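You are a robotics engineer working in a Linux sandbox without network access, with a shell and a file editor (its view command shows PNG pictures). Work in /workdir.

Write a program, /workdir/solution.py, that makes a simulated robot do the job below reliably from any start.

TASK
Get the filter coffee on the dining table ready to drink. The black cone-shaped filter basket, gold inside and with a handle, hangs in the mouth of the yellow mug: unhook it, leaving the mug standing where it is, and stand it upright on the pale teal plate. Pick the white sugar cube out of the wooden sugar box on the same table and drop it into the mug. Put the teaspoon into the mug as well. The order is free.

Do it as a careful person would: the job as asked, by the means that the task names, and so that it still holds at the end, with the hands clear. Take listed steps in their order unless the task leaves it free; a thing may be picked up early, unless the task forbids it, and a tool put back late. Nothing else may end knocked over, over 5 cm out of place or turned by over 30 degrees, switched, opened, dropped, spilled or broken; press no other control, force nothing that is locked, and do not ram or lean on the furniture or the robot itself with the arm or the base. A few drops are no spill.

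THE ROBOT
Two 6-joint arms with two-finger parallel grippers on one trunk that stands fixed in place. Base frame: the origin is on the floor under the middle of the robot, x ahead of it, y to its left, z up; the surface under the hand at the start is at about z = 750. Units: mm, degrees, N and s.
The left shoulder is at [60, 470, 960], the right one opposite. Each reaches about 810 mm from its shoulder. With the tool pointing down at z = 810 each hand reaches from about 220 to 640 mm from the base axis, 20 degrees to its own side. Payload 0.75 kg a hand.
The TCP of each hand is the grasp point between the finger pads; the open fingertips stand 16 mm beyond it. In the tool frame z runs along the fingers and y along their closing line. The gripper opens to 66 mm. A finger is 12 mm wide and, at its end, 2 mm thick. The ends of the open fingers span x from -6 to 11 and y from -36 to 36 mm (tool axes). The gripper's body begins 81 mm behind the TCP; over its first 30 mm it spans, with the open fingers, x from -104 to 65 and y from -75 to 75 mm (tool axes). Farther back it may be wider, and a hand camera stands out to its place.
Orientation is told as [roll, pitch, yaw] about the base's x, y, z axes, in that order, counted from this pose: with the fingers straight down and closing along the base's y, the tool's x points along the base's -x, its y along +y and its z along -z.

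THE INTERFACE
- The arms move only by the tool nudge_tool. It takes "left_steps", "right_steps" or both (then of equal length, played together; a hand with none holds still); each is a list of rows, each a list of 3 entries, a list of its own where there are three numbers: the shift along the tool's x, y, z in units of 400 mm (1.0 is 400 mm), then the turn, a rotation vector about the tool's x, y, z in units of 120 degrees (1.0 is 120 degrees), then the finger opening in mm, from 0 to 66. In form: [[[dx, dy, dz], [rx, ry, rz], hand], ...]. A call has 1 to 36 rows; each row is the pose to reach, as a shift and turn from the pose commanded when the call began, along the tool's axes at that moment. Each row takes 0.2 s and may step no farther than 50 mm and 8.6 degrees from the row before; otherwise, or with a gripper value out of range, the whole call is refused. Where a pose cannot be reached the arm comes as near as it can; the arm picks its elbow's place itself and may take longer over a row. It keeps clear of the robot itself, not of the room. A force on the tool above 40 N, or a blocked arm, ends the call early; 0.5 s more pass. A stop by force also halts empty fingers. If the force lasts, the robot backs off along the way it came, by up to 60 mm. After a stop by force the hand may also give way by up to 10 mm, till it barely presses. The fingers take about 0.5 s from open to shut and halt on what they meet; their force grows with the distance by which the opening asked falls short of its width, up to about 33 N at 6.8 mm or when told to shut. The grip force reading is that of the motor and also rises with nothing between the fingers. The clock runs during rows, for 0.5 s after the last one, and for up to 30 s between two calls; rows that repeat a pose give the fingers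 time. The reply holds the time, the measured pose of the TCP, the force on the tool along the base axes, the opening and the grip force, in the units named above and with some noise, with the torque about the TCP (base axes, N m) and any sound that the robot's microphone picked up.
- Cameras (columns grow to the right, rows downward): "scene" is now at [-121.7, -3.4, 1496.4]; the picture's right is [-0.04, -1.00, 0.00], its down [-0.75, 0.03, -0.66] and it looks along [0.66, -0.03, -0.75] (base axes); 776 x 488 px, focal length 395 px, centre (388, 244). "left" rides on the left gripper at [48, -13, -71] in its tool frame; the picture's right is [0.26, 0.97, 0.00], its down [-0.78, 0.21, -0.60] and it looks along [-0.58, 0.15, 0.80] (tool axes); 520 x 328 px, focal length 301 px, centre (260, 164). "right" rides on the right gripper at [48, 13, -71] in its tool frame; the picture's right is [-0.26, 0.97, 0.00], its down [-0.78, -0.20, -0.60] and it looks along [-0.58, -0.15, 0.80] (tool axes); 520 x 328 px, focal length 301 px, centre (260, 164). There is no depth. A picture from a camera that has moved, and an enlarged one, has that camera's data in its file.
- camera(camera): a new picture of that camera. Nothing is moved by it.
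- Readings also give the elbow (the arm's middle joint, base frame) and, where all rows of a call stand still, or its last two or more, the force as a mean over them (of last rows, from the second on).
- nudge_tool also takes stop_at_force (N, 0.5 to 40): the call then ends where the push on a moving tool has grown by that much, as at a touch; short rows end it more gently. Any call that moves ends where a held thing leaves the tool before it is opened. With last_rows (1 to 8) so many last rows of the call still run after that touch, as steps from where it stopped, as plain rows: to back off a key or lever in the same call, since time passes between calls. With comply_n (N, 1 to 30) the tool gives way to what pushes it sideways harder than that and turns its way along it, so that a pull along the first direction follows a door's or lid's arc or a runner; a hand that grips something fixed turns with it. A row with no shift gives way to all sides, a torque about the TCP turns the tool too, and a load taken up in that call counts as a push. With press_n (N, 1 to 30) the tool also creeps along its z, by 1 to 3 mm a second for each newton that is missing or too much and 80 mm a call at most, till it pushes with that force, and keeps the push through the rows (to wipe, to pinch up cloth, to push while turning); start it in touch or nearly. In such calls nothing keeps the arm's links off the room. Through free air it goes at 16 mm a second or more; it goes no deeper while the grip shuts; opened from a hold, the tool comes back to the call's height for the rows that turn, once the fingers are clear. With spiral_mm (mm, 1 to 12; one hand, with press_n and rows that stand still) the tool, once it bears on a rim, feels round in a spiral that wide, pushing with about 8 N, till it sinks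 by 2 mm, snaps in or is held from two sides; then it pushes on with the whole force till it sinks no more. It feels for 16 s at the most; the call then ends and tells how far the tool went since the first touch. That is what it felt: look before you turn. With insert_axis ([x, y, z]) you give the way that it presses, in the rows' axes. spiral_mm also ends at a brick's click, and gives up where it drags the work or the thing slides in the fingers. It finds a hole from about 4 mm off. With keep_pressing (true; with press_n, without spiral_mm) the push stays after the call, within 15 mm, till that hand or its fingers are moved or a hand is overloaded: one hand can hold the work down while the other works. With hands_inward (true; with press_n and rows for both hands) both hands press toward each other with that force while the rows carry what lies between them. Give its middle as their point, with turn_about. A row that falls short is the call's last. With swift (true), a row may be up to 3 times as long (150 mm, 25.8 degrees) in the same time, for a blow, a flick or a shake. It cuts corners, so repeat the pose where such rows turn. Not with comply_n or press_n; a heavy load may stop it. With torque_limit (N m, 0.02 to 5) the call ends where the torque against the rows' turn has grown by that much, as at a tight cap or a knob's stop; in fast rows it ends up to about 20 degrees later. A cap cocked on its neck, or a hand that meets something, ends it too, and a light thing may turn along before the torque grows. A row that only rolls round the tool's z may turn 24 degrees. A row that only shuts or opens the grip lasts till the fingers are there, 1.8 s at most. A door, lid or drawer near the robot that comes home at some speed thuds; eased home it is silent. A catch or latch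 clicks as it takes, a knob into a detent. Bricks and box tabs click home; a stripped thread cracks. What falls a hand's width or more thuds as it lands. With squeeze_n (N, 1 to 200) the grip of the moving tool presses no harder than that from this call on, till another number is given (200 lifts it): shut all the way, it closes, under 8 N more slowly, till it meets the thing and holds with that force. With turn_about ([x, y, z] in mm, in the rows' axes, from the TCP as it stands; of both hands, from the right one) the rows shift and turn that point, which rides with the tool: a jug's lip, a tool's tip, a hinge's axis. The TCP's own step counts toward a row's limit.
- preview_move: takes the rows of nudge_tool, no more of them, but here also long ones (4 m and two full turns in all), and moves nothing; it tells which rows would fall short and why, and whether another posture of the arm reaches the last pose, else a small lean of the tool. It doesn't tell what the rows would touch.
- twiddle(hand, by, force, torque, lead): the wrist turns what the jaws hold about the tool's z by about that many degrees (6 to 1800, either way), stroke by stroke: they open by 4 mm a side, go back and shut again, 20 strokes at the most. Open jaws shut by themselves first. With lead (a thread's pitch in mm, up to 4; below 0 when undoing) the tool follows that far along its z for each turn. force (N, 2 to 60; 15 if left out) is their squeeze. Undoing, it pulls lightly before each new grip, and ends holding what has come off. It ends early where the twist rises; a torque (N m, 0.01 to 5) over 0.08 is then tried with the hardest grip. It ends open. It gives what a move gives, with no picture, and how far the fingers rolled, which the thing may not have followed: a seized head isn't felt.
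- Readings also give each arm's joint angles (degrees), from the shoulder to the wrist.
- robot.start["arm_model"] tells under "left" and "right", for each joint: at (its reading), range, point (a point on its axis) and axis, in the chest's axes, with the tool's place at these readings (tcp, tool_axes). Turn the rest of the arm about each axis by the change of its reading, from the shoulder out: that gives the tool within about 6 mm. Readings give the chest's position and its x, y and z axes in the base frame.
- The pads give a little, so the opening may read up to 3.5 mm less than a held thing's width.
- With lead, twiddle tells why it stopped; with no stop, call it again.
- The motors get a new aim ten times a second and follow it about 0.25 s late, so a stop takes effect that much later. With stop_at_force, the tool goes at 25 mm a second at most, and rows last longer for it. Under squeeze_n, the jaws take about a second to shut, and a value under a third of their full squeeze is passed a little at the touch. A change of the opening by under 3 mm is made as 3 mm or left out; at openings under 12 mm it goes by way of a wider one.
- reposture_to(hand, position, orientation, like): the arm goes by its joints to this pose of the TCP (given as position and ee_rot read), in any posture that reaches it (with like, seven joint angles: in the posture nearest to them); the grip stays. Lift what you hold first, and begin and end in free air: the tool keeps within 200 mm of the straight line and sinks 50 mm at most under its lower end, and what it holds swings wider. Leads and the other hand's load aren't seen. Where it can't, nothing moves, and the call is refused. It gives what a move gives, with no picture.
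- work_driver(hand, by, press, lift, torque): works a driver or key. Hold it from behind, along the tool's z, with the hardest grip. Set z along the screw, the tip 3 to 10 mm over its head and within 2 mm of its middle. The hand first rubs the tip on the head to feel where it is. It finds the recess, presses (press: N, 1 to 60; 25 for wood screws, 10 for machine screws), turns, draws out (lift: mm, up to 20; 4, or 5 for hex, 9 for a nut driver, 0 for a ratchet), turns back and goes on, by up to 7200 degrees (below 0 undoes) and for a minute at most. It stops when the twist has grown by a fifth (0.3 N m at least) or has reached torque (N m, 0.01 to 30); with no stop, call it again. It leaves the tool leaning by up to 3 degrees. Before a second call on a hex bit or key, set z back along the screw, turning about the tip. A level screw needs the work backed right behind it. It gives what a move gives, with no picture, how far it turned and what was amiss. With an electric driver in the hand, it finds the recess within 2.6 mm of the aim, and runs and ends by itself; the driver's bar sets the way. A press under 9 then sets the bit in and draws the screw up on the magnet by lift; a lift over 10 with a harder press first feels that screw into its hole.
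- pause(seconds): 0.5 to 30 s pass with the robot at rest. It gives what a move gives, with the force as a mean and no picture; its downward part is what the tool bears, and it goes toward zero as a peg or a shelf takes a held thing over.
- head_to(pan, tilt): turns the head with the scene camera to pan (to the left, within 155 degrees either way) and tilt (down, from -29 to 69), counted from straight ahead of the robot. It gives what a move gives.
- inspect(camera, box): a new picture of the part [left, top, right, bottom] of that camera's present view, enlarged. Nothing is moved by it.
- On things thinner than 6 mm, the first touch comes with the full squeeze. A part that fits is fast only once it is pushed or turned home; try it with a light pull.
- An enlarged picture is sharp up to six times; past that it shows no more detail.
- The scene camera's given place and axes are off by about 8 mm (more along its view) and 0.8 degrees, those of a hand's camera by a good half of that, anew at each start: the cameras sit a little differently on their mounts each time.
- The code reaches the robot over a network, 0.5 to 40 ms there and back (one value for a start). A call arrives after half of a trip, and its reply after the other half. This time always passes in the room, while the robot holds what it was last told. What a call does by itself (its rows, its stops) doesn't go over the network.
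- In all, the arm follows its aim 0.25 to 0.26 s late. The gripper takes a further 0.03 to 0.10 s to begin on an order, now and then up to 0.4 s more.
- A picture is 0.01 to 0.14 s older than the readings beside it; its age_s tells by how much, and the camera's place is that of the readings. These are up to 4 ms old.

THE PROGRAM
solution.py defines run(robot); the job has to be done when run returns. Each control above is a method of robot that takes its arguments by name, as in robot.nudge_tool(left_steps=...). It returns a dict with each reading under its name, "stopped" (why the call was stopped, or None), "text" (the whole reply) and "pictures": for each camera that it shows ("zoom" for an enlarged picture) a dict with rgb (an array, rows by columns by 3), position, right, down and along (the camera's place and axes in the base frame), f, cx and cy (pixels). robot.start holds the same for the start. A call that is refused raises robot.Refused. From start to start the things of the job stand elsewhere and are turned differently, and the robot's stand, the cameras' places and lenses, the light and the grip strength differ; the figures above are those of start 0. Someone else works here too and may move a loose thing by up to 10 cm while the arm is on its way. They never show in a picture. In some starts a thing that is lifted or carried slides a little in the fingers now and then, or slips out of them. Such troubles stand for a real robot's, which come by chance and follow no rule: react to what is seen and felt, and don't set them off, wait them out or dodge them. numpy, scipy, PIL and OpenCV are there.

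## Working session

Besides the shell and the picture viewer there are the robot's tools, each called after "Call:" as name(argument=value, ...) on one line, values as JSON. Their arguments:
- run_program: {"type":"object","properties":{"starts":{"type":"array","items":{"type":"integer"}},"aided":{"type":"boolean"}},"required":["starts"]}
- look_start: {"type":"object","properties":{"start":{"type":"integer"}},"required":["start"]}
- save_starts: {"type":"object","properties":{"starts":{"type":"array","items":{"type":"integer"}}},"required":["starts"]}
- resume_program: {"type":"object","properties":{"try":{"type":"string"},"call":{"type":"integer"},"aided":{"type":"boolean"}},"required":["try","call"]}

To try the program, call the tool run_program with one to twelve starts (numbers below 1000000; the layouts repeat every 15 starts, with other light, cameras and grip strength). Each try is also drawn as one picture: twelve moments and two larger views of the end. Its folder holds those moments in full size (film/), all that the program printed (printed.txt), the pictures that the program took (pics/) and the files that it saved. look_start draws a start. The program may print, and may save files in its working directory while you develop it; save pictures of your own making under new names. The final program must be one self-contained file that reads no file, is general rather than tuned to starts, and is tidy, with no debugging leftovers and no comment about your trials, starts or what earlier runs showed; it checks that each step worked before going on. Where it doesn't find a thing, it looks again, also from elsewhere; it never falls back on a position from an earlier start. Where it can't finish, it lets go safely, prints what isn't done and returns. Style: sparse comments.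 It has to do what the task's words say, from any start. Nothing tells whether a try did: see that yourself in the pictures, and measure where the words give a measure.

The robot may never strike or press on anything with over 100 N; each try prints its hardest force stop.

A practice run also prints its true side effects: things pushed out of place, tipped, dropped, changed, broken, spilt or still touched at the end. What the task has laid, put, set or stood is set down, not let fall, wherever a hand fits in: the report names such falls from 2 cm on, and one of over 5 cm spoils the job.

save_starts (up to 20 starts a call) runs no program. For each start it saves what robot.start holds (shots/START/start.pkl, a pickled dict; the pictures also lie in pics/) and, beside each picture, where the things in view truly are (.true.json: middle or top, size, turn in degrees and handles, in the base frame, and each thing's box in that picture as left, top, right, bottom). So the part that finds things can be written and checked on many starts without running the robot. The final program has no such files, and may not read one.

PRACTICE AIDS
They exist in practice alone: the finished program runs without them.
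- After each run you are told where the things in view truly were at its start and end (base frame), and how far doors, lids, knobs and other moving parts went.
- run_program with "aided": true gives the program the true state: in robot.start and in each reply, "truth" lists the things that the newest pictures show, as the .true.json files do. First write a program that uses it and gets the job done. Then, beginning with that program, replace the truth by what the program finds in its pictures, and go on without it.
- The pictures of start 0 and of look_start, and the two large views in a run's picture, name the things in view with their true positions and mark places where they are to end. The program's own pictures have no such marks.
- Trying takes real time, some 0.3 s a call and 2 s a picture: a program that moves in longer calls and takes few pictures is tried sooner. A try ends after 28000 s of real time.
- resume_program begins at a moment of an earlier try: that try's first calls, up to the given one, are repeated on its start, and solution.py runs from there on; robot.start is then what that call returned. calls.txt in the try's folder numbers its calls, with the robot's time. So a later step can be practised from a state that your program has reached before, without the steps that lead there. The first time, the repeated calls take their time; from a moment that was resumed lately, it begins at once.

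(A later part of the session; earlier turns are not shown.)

```bash
cd /workdir; cat > w/base.py <<'EOF'
import numpy as np, pickle
from scipy.spatial.transform import Rotation as Rot
R0 = np.diag([-1.0, 1.0, -1.0])
def rpy(a): return Rot.from_euler('xyz', a, degrees=True).as_matrix() @ R0
def to_rpy(R): return Rot.from_matrix(R @ R0).as_euler('xyz', degrees=True)
def rv(R): return np.degrees(Rot.from_matrix(R).as_rotvec())
def mat(v): return Rot.from_rotvec(np.radians(v)).as_matrix()
np.set_printoptions(precision=1, suppress=True)
class A:
    def __init__(s, robot, side):
        s.r=robot; s.side=side; s.last=robot.start
        s.p=np.array(robot.start[side+'_position']); s.R=rpy(robot.start[side+'_ee_rot']); s.g=robot.start[side+'_finger_gap']
    def rows(s,p,R=None,g=None,step=35,turn=7,hold=0):
        R=s.R if R is None else R; g=s.g if g is None else g
        d=s.R.T@(np.array(p,float)-s.p); w=rv(s.R.T@R)
        n=int(max(1,np.ceil(np.linalg.norm(d)/step),np.ceil(np.linalg.norm(w)/turn)))
        rows=[[list(d*k/n/400),list(w*k/n/120),float(g)] for k in range(1,n+1)]
        s.p=np.array(p,float); s.R=R; s.g=g
        return rows+[rows[-1]]*hold
    def go(s,p,R=None,g=None,step=35,turn=7,hold=0,**kw):
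        r=s.r.nudge_tool(**{s.side+'_steps':s.rows(p,R,g,step,turn,hold)},**kw); s.last=r
        print(s.side,'t',r['time'],'cmd',s.p,to_rpy(s.R),'got',r[s.side+'_position'],r[s.side+'_ee_rot'],'F',r[s.side+'_ft_force'],'gap',r[s.side+'_finger_gap'],r[s.side+'_gripper_force'],r['stopped'],list(r['pictures']))
        return r
def bbox(start,name,m=10):
    for t in start['truth']:
        if t['name']==name: return t
EOF
cat w/base.py > solution.py; cat >> solution.py <<'EOF'
def run(robot):
    print(robot.start.get('truth'))
    L=A(robot,'left'); Rr=A(robot,'right')
    r=L.go([330,400,1100],rpy([0,0,0]))
    print(r['text']); print(r.get('truth'))
    r=Rr.go([330,-400,1100],rpy([0,0,0]))
    r=robot.camera(camera='scene'); print(r['text'])
    r=robot.inspect(camera='scene',box=[330,190,460,290]); print(r['text'], {k:(v if k!='rgb' else v.shape) for k,v in r['pictures']['zoom'].items()})
    r=robot.inspect(camera='scene',box=[255,195,385,280])
    r=robot.inspect(camera='scene',box=[390,250,520,335])
    r=robot.inspect(camera='scene',box=[180,275,330,370])
    # side look at the basket
    Rr.go([474,-260,960],rpy([0,0,90]))
    robot.camera(camera='right')
    Rr.go([474,-200,900],rpy([0,0,90]))
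    robot.camera(camera='right')
    Rr.go([474,-170,860],rpy([0,0,90]))
    robot.camera(camera='right')
    Rr.go([474,-190,860],rpy([30,0,0])@R0@rpy([0,0,90]))
    robot.camera(camera='right')
    Rr.go([474,-190,1020],rpy([0,0,90]))
    Rr.go([474,-60,1020],rpy([0,0,90]))
    robot.camera(camera='right')
    Rr.go([474,-60,1020],rpy([-30,0,0])@R0@rpy([0,0,90]))
    robot.camera(camera='right')
EOF
```

```text
(no output)
```

Call:
run_program(starts=[0], aided=true)

```text
start 0: the program ran to its end; ended at 15 s after 20 calls; force stops 0; side effects: none; picture: runs/002_start0/film.png
truly, at the start (base frame, mm): filter basket middle [474.0, -30.0, 882.0], turned 0.0 degrees; teal plate middle [328.0, 269.0, 758.0], turned -30.0 degrees; sugar cube middle [540.0, 140.0, 762.0], turned 0.0 degrees; yellow mug middle [475.0, -30.0, 796.0], turned 0.0 degrees; teaspoon middle [390.0, -180.0, 753.0], turned 90.0 degrees; wooden sugar box middle [555.0, 140.0, 777.0], turned 0.0 degrees
truly, at the end (base frame, mm): filter basket middle [474.0, -30.0, 882.0], turned 0.0 degrees; teal plate middle [328.0, 269.0, 758.0], turned -30.0 degrees; sugar cube middle [540.0, 140.0, 762.0], turned 0.0 degrees; yellow mug middle [475.0, -30.0, 796.0], turned 0.0 degrees; teaspoon middle [390.0, -180.0, 753.0], turned 90.0 degrees; wooden sugar box middle [555.0, 140.0, 777.0], turned 0.0 degrees
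 [51.9, 16.6, 0.0, 74.0, 0.0, 90.1, 51.7]
right_elbow: [148.0, -357.8, 1231.0]
left joints allow a turn about the tool's z of: [190.0, -160.0]
chest position: [-0.0, -0.0, 959.9]
chest axes: [[1.0, 0.0, 0.0], [0.0, 1.0, 0.0], [0.0, 0.0, 1.0]]
head pan, tilt: [-2.3, 48.4]
[{'name': 'filter basket', 'centre': [474.0, -30.0, 882.0], 'size': [149.0, 114.0, 81.0], 'yaw': 0.0, 'tilt': 0, 'foot_top_z': [842.0, 923.0]}, {'name': 'teal plate', 'centre': [328.0, 269.0, 758.0], 'size': [190.0, 190.0, 16.0], 'yaw': -30.0, 'tilt': 0, 'foot_top_z': [750.0, 766.0]}, {'name': 'sugar cube', 'centre': [540.0, 140.0, 762.0], 'size': [16.0, 16.0, 12.0], 'yaw': 0.0, 'tilt': 0, 'foot_top_z': [756.0, 768.0]}, {'name': 'yellow mug', 'centre': [475.0, -30.0, 796.0], 'size': [111.0, 76.0, 92.0], 'yaw': 0.0, 'tilt': 0, 'foot_top_z': [750.0, 842.0]}, {'name': 'teaspoon', 'centre': [390.0, -180.0, 753.0], 'size': [131.0, 24.0, 7.0], 'yaw': 90.0, 'tilt': 0, 'foot_top_z': [750.0, 757.0]}, {'name': 'wooden sugar box', 'centre': [555.0, 140.0, 777.0], 'size': [170.0, 110.0, 55.0], 'yaw': 0.0, 'tilt': 0, 'foot_top_z': [750.0, 805.0]}]
right t 4.3 cmd [ 330. -400. 1100.] [0. 0. 0.] got [333.6, -397.4, 1097.0] [0.4, 0.4, -0.1] F [10.8, 3.0, 3.4] gap 66.0 0.1 None []
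taken
4.88 times; it has an f, cx and cy of its own {'position': array([-121.7,   -3.4, 1496.4]), 'right': array([-0., -1.,  0.]), 'down': array([-0.7,  0. , -0.7]), 'along': array([ 0.7, -0. , -0.7]), 'f': 1929.7, 'cx': 353.8, 'cy': 263.5, 'age_s': 0.043, 'rgb': (488, 776, 3)}
right t 7.6 cmd [ 474. -260.  960.] [ 0.  0. 90.] got [471.1, -262.0, 962.9] [0.6, -0.4, 89.5] F [-15.0, -7.7, -1.9] gap 66.0 0.0 None []
right t 8.8 cmd [ 474. -200.  900.] [ 0.  0. 90.] got [471.0, -201.6, 904.3] [0.3, -0.1, 90.3] F [-15.6, -10.5, 0.4] gap 66.0 0.0 None []
right t 9.8 cmd [ 474. -170.  860.] [ 0.  0. 90.] got [472.5, -172.0, 863.9] [0.2, -0.1, 90.2] F [-15.1, -11.8, 1.0] gap 66.0 0.0 None []
right t 11.4 cmd [ 474. -190.  860.] [  0. -30.  90.] got [470.8, -188.3, 847.6] [1.9, -29.6, 89.5] F [18.0, 7.4, -4.5] gap 66.0 0.1 None []
right t 12.9 cmd [ 474. -190. 1020.] [ 0.  0. 90.] got [473.2, -191.6, 1022.3] [-0.1, -0.9, 89.9] F [-20.0, -12.6, -8.3] gap 66.0 0.1 None []
right t 14.1 cmd [ 474.  -60. 1020.] [ 0.  0. 90.] got [472.6, -113.5, 1017.3] [0.8, 0.4, 90.0] F [-4.8, -3.4, 0.4] gap 66.0 0.0 None []
right t 15.0 cmd [ 474.  -60. 1020.] [-0. 30. 90.] got [474.4, -111.7, 1004.1] [1.4, 1.3, 90.0] F [8.3, 5.5, -1.9] gap 66.0 0.1 None []
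```

```bash
cd /workdir; ls -R runs/002_start0 | head -70; cat runs/002_start0/calls.txt | cut -c1-200; cut -c1-300 runs/002_start0/printed.txt | head -30
```

```text
runs/002_start0:
calls.txt
film
film.png
pics
printed.txt
solution.py

runs/002_start0/film:
00_0s.png
01_0s.png
02_4s.png
03_4s.png
04_4s.png
05_10s.png
06_10s.png
07_15s.png
08_15s.png
09_15s.png
10_15s.png
11_15s.png

runs/002_start0/pics:
000_left.json
000_left.png
000_right.json
000_right.png
000_scene.json
000_scene.png
003_scene.json
003_scene.png
004_zoom.json
004_zoom.png
005_zoom.json
005_zoom.png
006_zoom.json
006_zoom.png
007_zoom.json
007_zoom.png
009_right.json
009_right.png
011_right.json
011_right.png
014_right.json
014_right.png
016_right.json
016_right.png
019_right.json
019_right.png
022_right.json
022_right.png
1 1.9 s nudge_tool
2 4.3 s nudge_tool
3 4.3 s camera
4 4.3 s inspect
5 4.3 s inspect
6 4.4 s inspect
7 4.4 s inspect
8 7.6 s nudge_tool
9 7.6 s camera
10 8.8 s nudge_tool
11 8.8 s camera
12 9.8 s nudge_tool
13 9.8 s camera
14 11.4 s nudge_tool
15 11.4 s camera
16 12.9 s nudge_tool
17 14.1 s nudge_tool
18 14.1 s camera
19 15.0 s nudge_tool
20 15.0 s camera
[{'name': 'filter basket', 'centre': [474.0, -30.0, 882.0], 'size': [149.0, 114.0, 81.0], 'yaw': 0.0, 'tilt': 0, 'foot_top_z': [842.0, 923.0]}, {'name': 'teal plate', 'centre': [328.0, 269.0, 758.0], 'size': [190.0, 190.0, 16.0], 'yaw': -30.0, 'tilt': 0, 'foot_top_z': [750.0, 766.0]}, {'name': 'suga
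left t 1.9 cmd [ 330.  400. 1100.] [0. 0. 0.] got [332.4, 397.1, 1096.8] [-0.2, 0.6, -0.2] F [13.4, -3.4, 7.5] gap 66.0 0.0 None []
time: 1.9
left_position: [332.4, 397.1, 1096.8]
left_ee_rot: [-0.2, 0.6, -0.2]
left_ft_force: [13.4, -3.4, 7.5]
left_moment: [0.14, 0.27, 0.03]
left_finger_gap: 66.0
left_gripper_force: 0.0
left_joint angles: [14.8, -14.0, 0.0, 98.0, 0.3, 96.5, 14.6]
left_elbow: [46.1, 474.1, 1266.0]
right_position: [331.8, -123.4, 1028.0]
right_ee_rot: [-0.5, 0.4, 0.1]
right_ft_force: [-2.1, -2.5, -1.7]
right_moment: [0.21, -0.28, -0.07]
right_finger_gap: 66.0
right_gripper_force: 0.0
right_joint angles: [51.9, 16.6, 0.0, 74.0, 0.0, 90.1, 51.7]
right_elbow: [148.0, -357.8, 1231.0]
left joints allow a turn about the tool's z of: [190.0, -160.0]
chest position: [-0.0, -0.0, 959.9]
chest axes: [[1.0, 0.0, 0.0], [0.0, 1.0, 0.0], [0.0, 0.0, 1.0]]
head pan, tilt: [-2.3, 48.4]
[{'name': 'filter basket', 'centre': [474.0, -30.0, 882.0], 'size': [149.0, 114.0, 81.0], 'yaw': 0.0, 'tilt': 0, 'foot_top_z': [842.0, 923.0]}, {'name': 'teal plate', 'centre': [328.0, 269.0, 758.0], 'size': [190.0, 190.0, 16.0], 'yaw': -30.0, 'tilt': 0, 'foot_top_z': [750.0, 766.0]}, {'name': 'suga
right t 4.3 cmd [ 330. -400. 1100.] [0. 0. 0.] got [333.6, -397.4, 1097.0] [0.4, 0.4, -0.1] F [10.8, 3.0, 3.4] gap 66.0 0.1 None []
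taken
4.88 times; it has an f, cx and cy of its own {'position': array([-121.7,   -3.4, 1496.4]), 'right': array([-0., -1.,  0.]), 'down': array([-0.7,  0. , -0.7]), 'along': array([ 0.7, -0. , -0.7]), 'f': 1929.7, 'cx': 353.8, 'cy': 263.5, 'age_s': 0.043, 'rgb': (488, 776, 3)}
right t 7.6 cmd [ 474. -260.  960.] [ 0.  0. 90.] got [471.1, -262.0, 962.9] [0.6, -0.4, 89.5] F [-15.0, -7.7, -1.9] gap 66.0 0.0 None []
right t 8.8 cmd [ 474. -200.  900.] [ 0.  0. 90.] got [471.0, -201.6, 904.3] [0.3, -0.1, 90.3] F [-15.6, -10.5, 0.4] gap 66.0 0.0 None []
right t 9.8 cmd [ 474. -170.  860.] [ 0.  0. 90.] got [472.5, -172.0, 863.9] [0.2, -0.1, 90.2] F [-15.1, -11.8, 1.0] gap 66.0 0.0 None []
```

View /workdir/runs/002_start0/film.png

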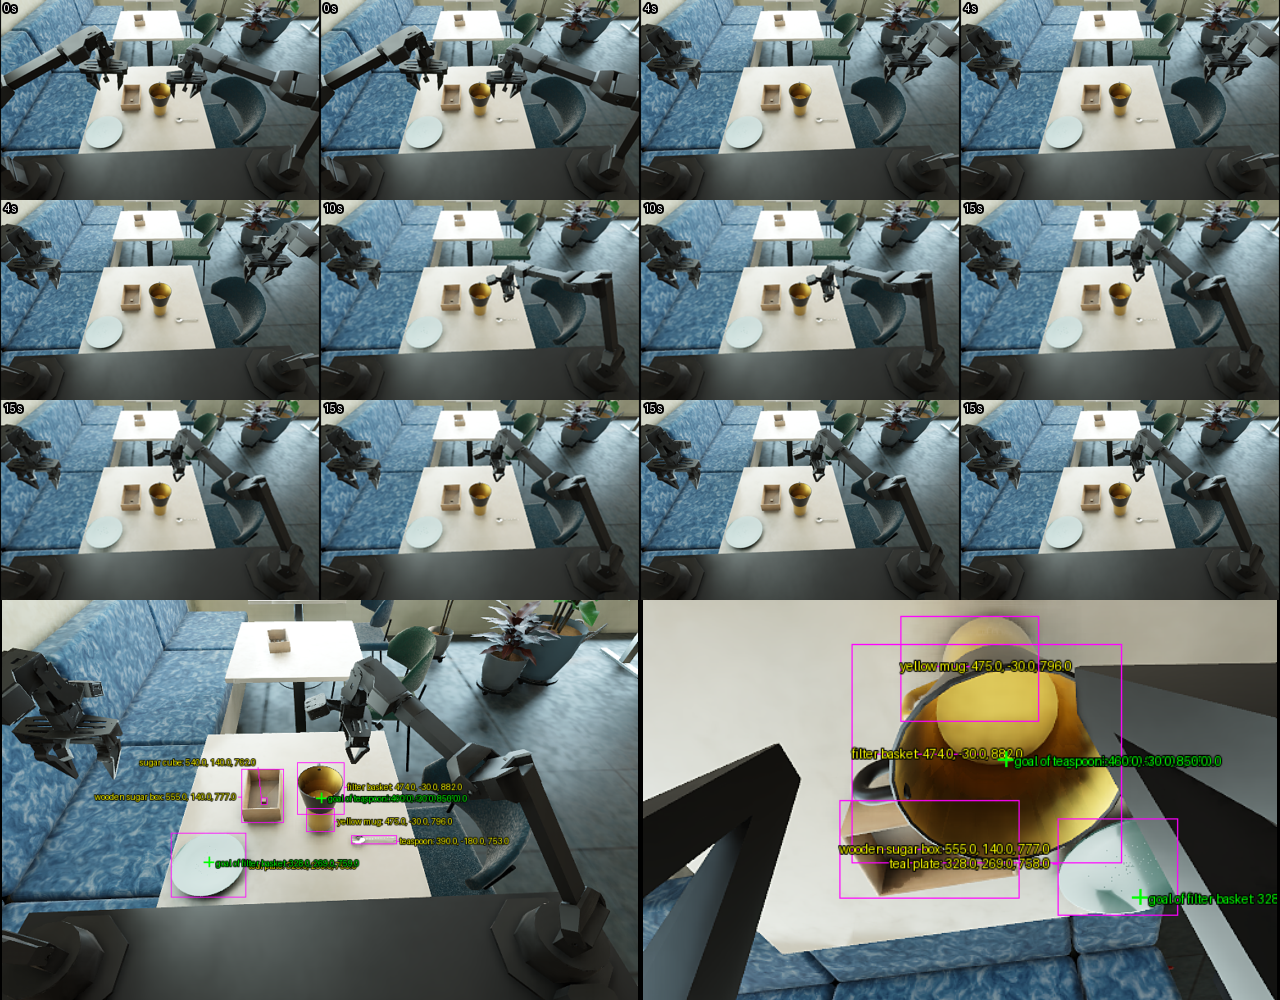

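```bash
cd /workdir; cat > w/mont.py <<'EOF'
import sys
from PIL import Image, ImageDraw
out=sys.argv[1]; cols=int(sys.argv[2]); w=int(sys.argv[3]); fs=sys.argv[4:]
h=int(w*488/776)
im=Image.new('RGB',(w*cols,h*((len(fs)+cols-1)//cols)))
for i,f in enumerate(fs):
    a=Image.open(f).convert('RGB'); a.thumbnail((w,h)) if a.size[0]>w else None
    if a.size[0]<w and a.size[1]<h:
        k=min(w/a.size[0],h/a.size[1]); a=a.resize((int(a.size[0]*k),int(a.size[1]*k)),Image.BICUBIC)
    ImageDraw.Draw(a).text((2,2),'/'.join(f.split('/')[-3:]).replace('/pics',''),fill=(255,0,0))
    im.paste(a,((i%cols)*w,(i//cols)*h))
im.save(out)
EOF
P=runs/002_start0/pics; python3 w/mont.py w/a.png 2 776 $P/00[4-7]_zoom.png; python3 w/mont.py w/b.png 3 520 $P/0[012][1-9]_right.png
```

```text
(no output)
```

View /workdir/w/a.png

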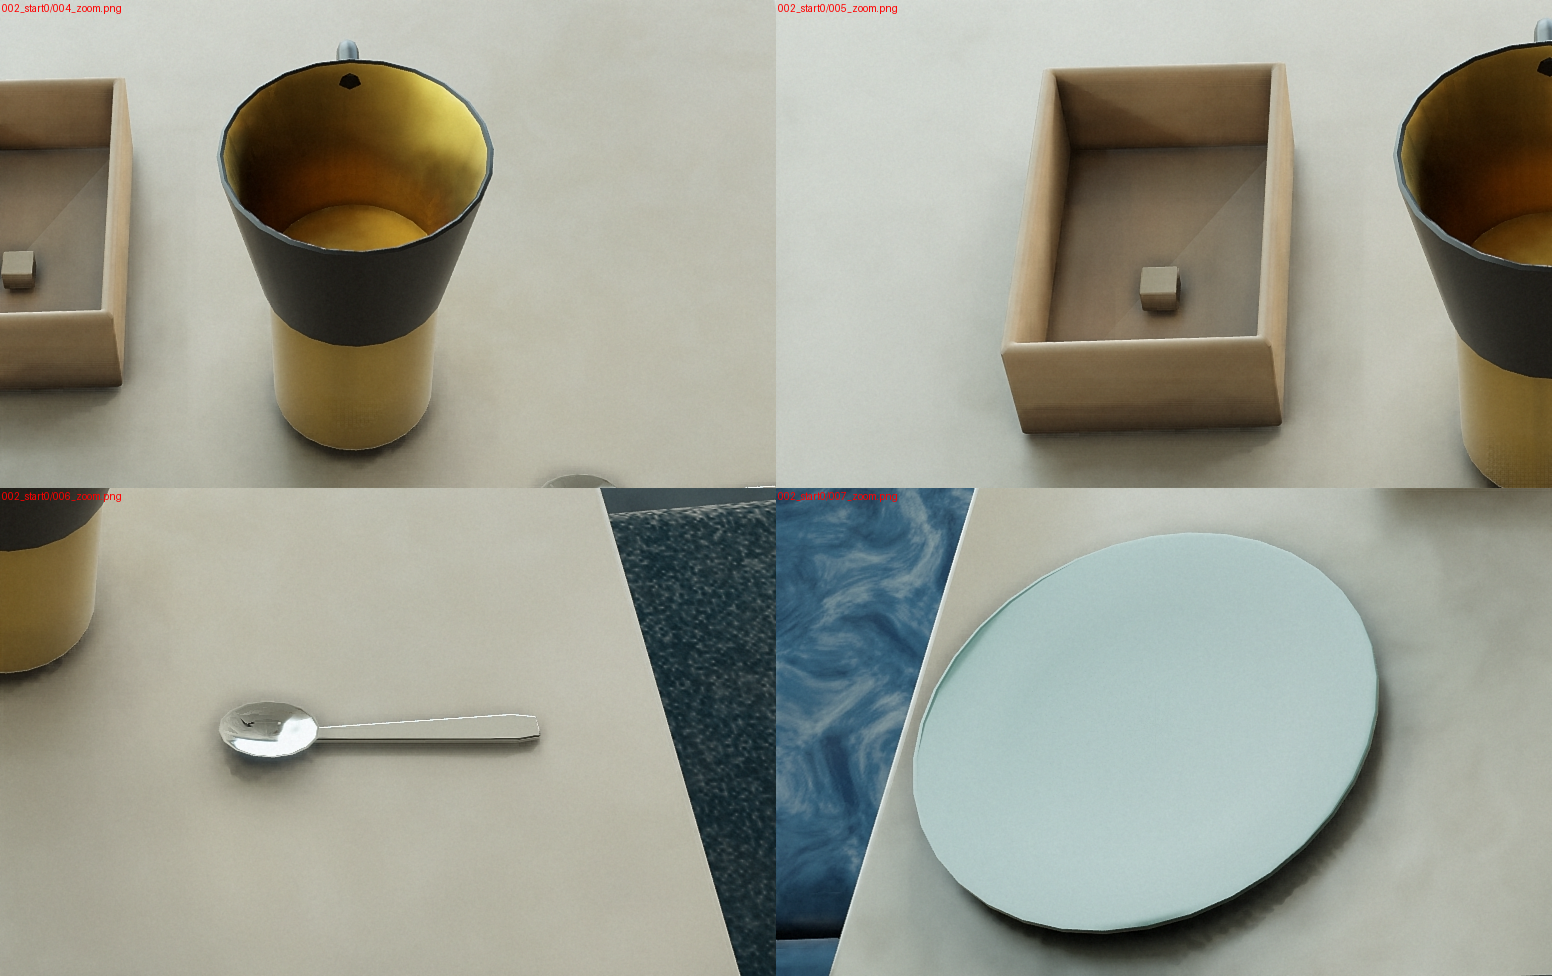

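View /workdir/w/b.png

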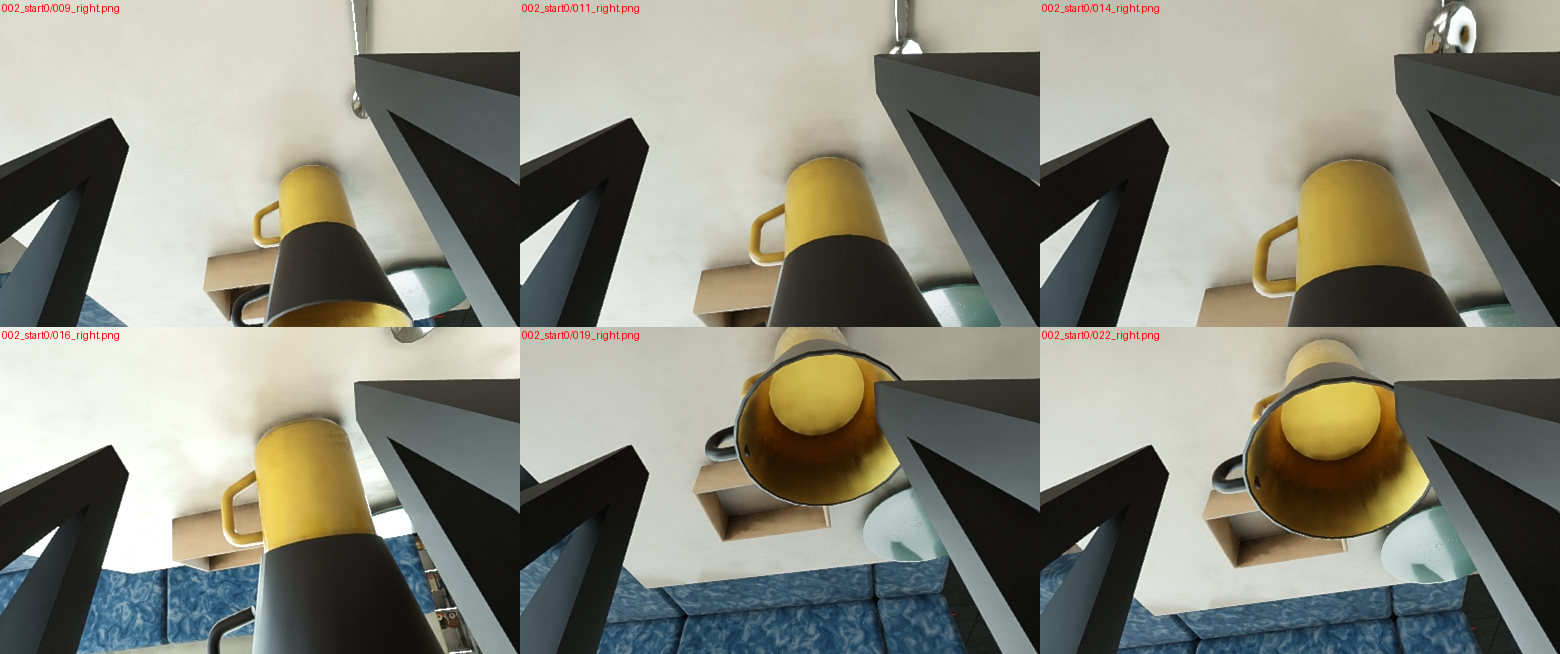

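```bash
cd /workdir; cat shots/0/pics/000_left.true.json; echo; cat shots/0/pics/000_right.true.json; echo; ls runs/002_start0/pics | head -3; cat runs/002_start0/pics/004_zoom.json; cat runs/002_start0/pics/009_right.json; python3 - <<'EOF'
import pickle,numpy as np
exec(open('/workdir/w/base.py').read())
np.set_printoptions(precision=3,suppress=True)
for i in range(0,20,3):
    s=pickle.load(open(f'/workdir/shots/{i}/start.pkl','rb'))
    for side in ('left','right'):
        R=rpy(s[side+'_ee_rot']); p=np.array(s[side+'_position']); c=s['pictures'][side]
        print(i,side,R.T@(c['position']-p),R.T@c['right'],R.T@c['down'],R.T@c['along'],c['f'],c['cx'],c['cy'])
EOF
```

```text
{"time_s": 0.0, "things": [{"name": "filter basket", "centre": [474.0, -30.0, 882.0], "size": [149.0, 114.0, 81.0], "yaw": 0.0, "tilt": 0, "foot_top_z": [842.0, 923.0], "box": [0, 40, 70, 88]}, {"name": "teal plate", "centre": [328.0, 269.0, 758.0], "size": [190.0, 190.0, 16.0], "yaw": -30.0, "tilt": 0, "foot_top_z": [750.0, 766.0], "box": [242, 0, 399, 85]}, {"name": "sugar cube", "centre": [540.0, 140.0, 762.0], "size": [16.0, 16.0, 12.0], "yaw": 0.0, "tilt": 0, "foot_top_z": [756.0, 768.0], "box": [184, 126, 196, 140]}, {"name": "yellow mug", "centre": [475.0, -30.0, 796.0], "size": [111.0, 76.0, 92.0], "yaw": 0.0, "tilt": 0, "foot_top_z": [750.0, 842.0], "box": [8, 21, 96, 82]}, {"name": "teaspoon", "centre": [390.0, -180.0, 753.0], "size": [131.0, 24.0, 7.0], "yaw": 90.0, "tilt": 0, "foot_top_z": [750.0, 757.0]}, {"name": "wooden sugar box", "centre": [555.0, 140.0, 777.0], "size": [170.0, 110.0, 55.0], "yaw": 0.0, "tilt": 0, "foot_top_z": [750.0, 805.0], "box": [144, 80, 235, 201]}]}
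{"time_s": 0.0, "things": [{"name": "filter basket", "centre": [474.0, -30.0, 882.0], "size": [149.0, 114.0, 81.0], "yaw": 0.0, "tilt": 0, "foot_top_z": [842.0, 923.0], "box": [317, 94, 428, 247]}, {"name": "teal plate", "centre": [328.0, 269.0, 758.0], "size": [190.0, 190.0, 16.0], "yaw": -30.0, "tilt": 0, "foot_top_z": [750.0, 766.0]}, {"name": "sugar cube", "centre": [540.0, 140.0, 762.0], "size": [16.0, 16.0, 12.0], "yaw": 0.0, "tilt": 0, "foot_top_z": [756.0, 768.0]}, {"name": "yellow mug", "centre": [475.0, -30.0, 796.0], "size": [111.0, 76.0, 92.0], "yaw": 0.0, "tilt": 0, "foot_top_z": [750.0, 842.0], "box": [305, 66, 356, 136]}, {"name": "teaspoon", "centre": [390.0, -180.0, 753.0], "size": [131.0, 24.0, 7.0], "yaw": 90.0, "tilt": 0, "foot_top_z": [750.0, 757.0], "box": [142, 50, 255, 91]}, {"name": "wooden sugar box", "centre": [555.0, 140.0, 777.0], "size": [170.0, 110.0, 55.0], "yaw": 0.0, "tilt": 0, "foot_top_z": [750.0, 805.0]}]}
000_left.json
000_left.png
000_right.json
{"position": [-121.7, -3.4, 1496.4], "right": [-0.0395, -0.9992, 0.0], "down": [-0.7478, 0.0296, -0.6633], "along": [0.6628, -0.0262, -0.7484], "f": 1929.7, "cx": 353.8, "cy": 263.5, "age_s": 0.043}{"position": [459.0, -310.0, 1034.0], "right": [-0.9648, 0.2629, 0.01], "down": [0.2162, 0.7706, 0.5996], "along": [0.15, 0.5806, -0.8003], "f": 301.3, "cx": 260.0, "cy": 164.0, "age_s": 0.047}0 left [ 48.995 -12.358 -70.893] [0.255 0.967 0.   ] [-0.776  0.205 -0.596] [-0.576  0.152  0.803] 301.3 260.0 164.0
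0 right [ 47.85   12.662 -71.164] [-0.255  0.967  0.001] [-0.776 -0.204 -0.597] [-0.577 -0.153  0.803] 301.3 260.0 164.0
3 left [ 47.395 -13.106 -70.764] [0.255 0.967 0.001] [-0.776  0.205 -0.596] [-0.577  0.152  0.803] 301.3 260.0 164.0
3 right [ 48.548  12.727 -70.8  ] [-0.257  0.966  0.001] [-0.776 -0.206 -0.597] [-0.577 -0.154  0.802] 301.3 260.0 164.0
6 left [ 48.369 -13.367 -70.683] [0.257 0.966 0.001] [-0.777  0.207 -0.595] [-0.576  0.152  0.804] 301.3 260.0 164.0
6 right [ 48.096  12.965 -70.899] [-0.256  0.967  0.002] [-0.776 -0.205 -0.597] [-0.576 -0.155  0.802] 301.3 260.0 164.0
9 left [ 47.263 -11.457 -69.296] [0.256 0.967 0.   ] [-0.775  0.206 -0.598] [-0.578  0.153  0.802] 301.3 260.0 164.0
9 right [ 47.521  12.504 -71.077] [-0.255  0.967 -0.001] [-0.775 -0.205 -0.597] [-0.578 -0.152  0.802] 301.3 260.0 164.0
12 left [ 48.247 -12.244 -70.68 ] [0.258 0.966 0.   ] [-0.776  0.208 -0.595] [-0.575  0.153  0.804] 301.3 260.0 164.0
12 right [ 47.572  12.28  -71.062] [-0.253  0.967  0.001] [-0.777 -0.203 -0.596] [-0.576 -0.152  0.803] 301.3 260.0 164.0
15 left [ 49.39  -12.888 -70.172] [0.254 0.967 0.   ] [-0.777  0.204 -0.596] [-0.576  0.151  0.803] 301.3 260.0 164.0
15 right [ 47.896  13.057 -71.008] [-0.257  0.966  0.   ] [-0.776 -0.206 -0.596] [-0.576 -0.153  0.803] 301.3 260.0 164.0
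18 left [ 47.671 -12.006 -70.837] [0.255 0.967 0.   ] [-0.776  0.205 -0.597] [-0.577  0.152  0.802] 301.3 260.0 164.0
18 right [ 49.109  12.671 -70.124] [-0.257  0.966 -0.001] [-0.775 -0.207 -0.598] [-0.578 -0.153  0.802] 301.3 260.0 164.0
```

```bash
cd /workdir; python3 w/mont.py w/a.png 4 390 shots/{1,2,3,4,5,6}/pics/000_{left,right}.png shots/{7,8}/pics/000_{left,right}.png
```

```text
(no output)
```

View /workdir/w/a.png

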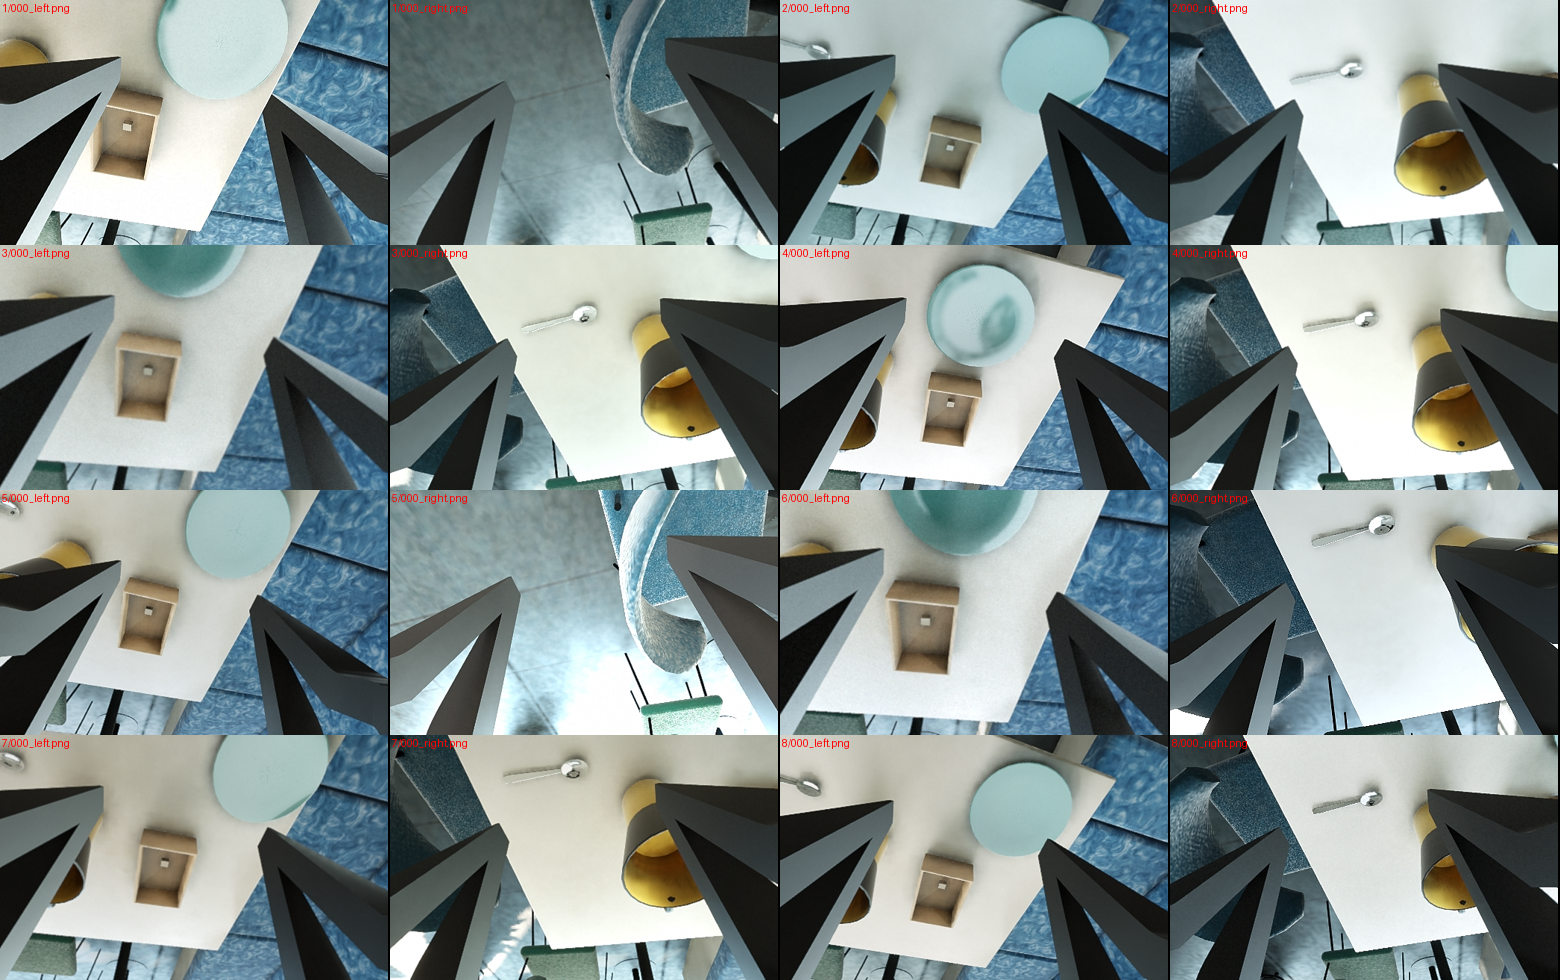

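```bash
cd /workdir; cat >> w/base.py <<'EOF'
def pose(yaw,tilt=0,roll=0):
    return mat([0,0,yaw])@mat([0,-tilt,0])@R0@mat([0,0,roll])
class Log:
    def __init__(s,robot): s._r=robot; s.start=robot.start; s.Refused=robot.Refused; s.log=[('start',{},robot.start)]
    def __getattr__(s,n):
        f=getattr(s._r,n)
        def g(**kw):
            r=f(**kw); s.log.append((n,kw,r)); return r
        return g
    def save(s): pickle.dump(s.log,open('log.pkl','wb'))
def T(robot): return {t['name']:np.array(t['centre']) for t in robot.start['truth']}
EOF
cat w/base.py > solution.py; cat >> solution.py <<'EOF'
def run(robot):
    robot=Log(robot)
    L=A(robot,'left'); Rr=A(robot,'right')
    L.go([330,400,1100],rpy([0,0,0]))
    Rr.go([330,-400,1100],rpy([0,0,0]))
    r=robot.camera(camera='scene')
    t={t['name']:np.array(t['centre']) for t in r['truth']}
    b=t['wooden sugar box']; m=t['yellow mug']
    for off,R in [((-200,60,250),pose(-20,0)),((-170,0,200),pose(0,0)),((-120,0,150),pose(0,0)),((-120,0,110),pose(0,10)),((-160,0,110),pose(0,25)),((-160,0,150),pose(0,25)),((-160,0,110),pose(0,25)),((-160,0,80),pose(0,25)),((-160,0,110),pose(0,25)),
                  ((-140,80,150),pose(-35,10)),((-140,110,150),pose(-35,30)),((0,170,150),pose(-90,10)),((0,120,150),pose(-90,10,0)),((-50,50,200),pose(-40,30,90)),((-50,50,200),pose(-40,30,150)),((-50,50,200),pose(-40,30,-90)),((-200,60,250),pose(-20,0))]:
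        L.go(b+off,R); robot.camera(camera='left')
    L.go([330,400,1100],rpy([0,0,0]))
    for off,R in [((-170,-170,220),pose(45,0)),((-130,-130,200),pose(45,10)),((-130,-130,150),pose(45,20)),((-200,-200,100),pose(45,30)),((0,-250,100),pose(90,20)),((-200,-200,200),pose(45,10)),((-170,-170,220),pose(45,0))]:
        Rr.go(m+off,R); robot.camera(camera='right')
    for g in (50,40,30,20,10,0,20,40,66):
        Rr.go(Rr.p,g=g,hold=2); robot.camera(camera='right')
    robot.save()
EOF
```

```text
(no output)
```

Call:
run_program(starts=[0,1,6], aided=true)

```text
start 0: the program crashed; ended at 4 s after 3 calls; force stops 0; side effects: none; picture: runs/003_start0/film.png
truly, at the start (base frame, mm): filter basket middle [474.0, -30.0, 882.0], turned 0.0 degrees; teal plate middle [328.0, 269.0, 758.0], turned -30.0 degrees; sugar cube middle [540.0, 140.0, 762.0], turned 0.0 degrees; yellow mug middle [475.0, -30.0, 796.0], turned 0.0 degrees; teaspoon middle [390.0, -180.0, 753.0], turned 90.0 degrees; wooden sugar box middle [555.0, 140.0, 777.0], turned 0.0 degrees
truly, at the end (base frame, mm): filter basket middle [474.0, -30.0, 882.0], turned 0.0 degrees; teal plate middle [328.0, 269.0, 758.0], turned -30.0 degrees; sugar cube middle [540.0, 140.0, 762.0], turned 0.0 degrees; yellow mug middle [475.0, -30.0, 796.0], turned 0.0 degrees; teaspoon middle [390.0, -180.0, 753.0], turned 90.0 degrees
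left t 1.9 cmd [ 330.  400. 1100.] [0. 0. 0.] got [332.4, 397.1, 1096.8] [-0.2, 0.6, -0.2] F [13.4, -3.4, 7.5] gap 66.0 0.0 None []
right t 4.3 cmd [ 330. -400. 1100.] [0. 0. 0.] got [333.6, -397.4, 1097.0] [0.4, 0.4, -0.1] F [10.8, 3.0, 3.4] gap 66.0 0.1 None []
Traceback (most recent call last):
  File "solution.py", line 45, in run
    b=t['wooden sugar box']; m=t['yellow mug']
      ~^^^^^^^^^^^^^^^^^^^^
KeyError: 'wooden sugar box'

start 1: the program crashed; ended at 4 s after 3 calls; force stops 0; side effects: none; picture: runs/003_start1/film.png
truly, at the start (base frame, mm): filter basket middle [524.0, -30.0, 882.0], turned 0.0 degrees; teal plate middle [399.0, 262.0, 758.0], turned 176.0 degrees; sugar cube middle [590.0, 140.0, 762.0], turned 0.0 degrees; yellow mug middle [525.0, -30.0, 796.0], turned 0.0 degrees; teaspoon middle [440.0, -180.0, 753.0], turned 90.0 degrees; wooden sugar box middle [605.0, 140.0, 777.0], turned 0.0 degrees
truly, at the end (base frame, mm): filter basket middle [524.0, -30.0, 882.0], turned 0.0 degrees; teal plate middle [399.0, 262.0, 758.0], turned 176.0 degrees; sugar cube middle [590.0, 140.0, 762.0], turned 0.0 degrees; yellow mug middle [525.0, -30.0, 796.0], turned 0.0 degrees; teaspoon middle [440.0, -180.0, 753.0], turned 90.0 degrees
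left t 1.7 cmd [ 330.  400. 1100.] [0. 0. 0.] got [334.0, 398.7, 1098.6] [-0.2, 0.5, 0.0] F [13.3, -4.1, 6.6] gap 65.9 0.1 None []
right t 4.0 cmd [ 330. -400. 1100.] [0. 0. 0.] got [329.9, -402.7, 1096.2] [-0.6, 0.5, 0.0] F [-7.2, -2.7, -9.8] gap 65.9 0.0 None []
Traceback (most recent call last):
  File "solution.py", line 45, in run
    b=t['wooden sugar box']; m=t['yellow mug']
      ~^^^^^^^^^^^^^^^^^^^^
KeyError: 'wooden sugar box'

start 6: the program crashed; ended at 4 s after 3 calls; force stops 0; side effects: none; picture: runs/003_start6/film.png
truly, at the start (base frame, mm): filter basket middle [474.0, -80.0, 882.0], turned 0.0 degrees; teal plate middle [313.0, 134.0, 758.0], turned -30.0 degrees; sugar cube middle [540.0, 90.0, 762.0], turned 0.0 degrees; yellow mug middle [475.0, -80.0, 796.0], turned 0.0 degrees; teaspoon middle [390.0, -230.0, 753.0], turned 90.0 degrees; wooden sugar box middle [555.0, 90.0, 777.0], turned 0.0 degrees
truly, at the end (base frame, mm): filter basket middle [474.0, -80.0, 882.0], turned 0.0 degrees; teal plate middle [313.0, 134.0, 758.0], turned -30.0 degrees; sugar cube middle [540.0, 90.0, 762.0], turned 0.0 degrees; yellow mug middle [475.0, -80.0, 796.0], turned 0.0 degrees; teaspoon middle [390.0, -230.0, 753.0], turned 90.0 degrees
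left t 2.2 cmd [ 330.  400. 1100.] [0. 0. 0.] got [332.6, 398.5, 1097.5] [-0.3, 0.8, 0.1] F [6.7, -2.4, -2.1] gap 66.0 0.2 None []
right t 3.9 cmd [ 330. -400. 1100.] [0. 0. 0.] got [333.0, -397.4, 1097.2] [0.2, 0.1, 0.0] F [11.3, 3.0, 5.1] gap 66.0 0.0 None []
Traceback (most recent call last):
  File "solution.py", line 45, in run
    b=t['wooden sugar box']; m=t['yellow mug']
      ~^^^^^^^^^^^^^^^^^^^^
KeyError: 'wooden sugar box'
```

```bash
cd /workdir; sed -i "s/b=t\['wooden sugar box'\]/b=t['sugar cube']+15*np.array([1,0,1])/" solution.py; tail -22 solution.py
```

```text
        def g(**kw):
            r=f(**kw); s.log.append((n,kw,r)); return r
        return g
    def save(s): pickle.dump(s.log,open('log.pkl','wb'))
def T(robot): return {t['name']:np.array(t['centre']) for t in robot.start['truth']}
def run(robot):
    robot=Log(robot)
    L=A(robot,'left'); Rr=A(robot,'right')
    L.go([330,400,1100],rpy([0,0,0]))
    Rr.go([330,-400,1100],rpy([0,0,0]))
    r=robot.camera(camera='scene')
    t={t['name']:np.array(t['centre']) for t in r['truth']}
    b=t['sugar cube']+15*np.array([1,0,1]); m=t['yellow mug']
    for off,R in [((-200,60,250),pose(-20,0)),((-170,0,200),pose(0,0)),((-120,0,150),pose(0,0)),((-120,0,110),pose(0,10)),((-160,0,110),pose(0,25)),((-160,0,150),pose(0,25)),((-160,0,110),pose(0,25)),((-160,0,80),pose(0,25)),((-160,0,110),pose(0,25)),
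                  ((-140,80,150),pose(-35,10)),((-140,110,150),pose(-35,30)),((0,170,150),pose(-90,10)),((0,120,150),pose(-90,10,0)),((-50,50,200),pose(-40,30,90)),((-50,50,200),pose(-40,30,150)),((-50,50,200),pose(-40,30,-90)),((-200,60,250),pose(-20,0))]:
        L.go(b+off,R); robot.camera(camera='left')
    L.go([330,400,1100],rpy([0,0,0]))
    for off,R in [((-170,-170,220),pose(45,0)),((-130,-130,200),pose(45,10)),((-130,-130,150),pose(45,20)),((-200,-200,100),pose(45,30)),((0,-250,100),pose(90,20)),((-200,-200,200),pose(45,10)),((-170,-170,220),pose(45,0))]:
        Rr.go(m+off,R); robot.camera(camera='right')
    for g in (50,40,30,20,10,0,20,40,66):
        Rr.go(Rr.p,g=g,hold=2); robot.camera(camera='right')
    robot.save()
```

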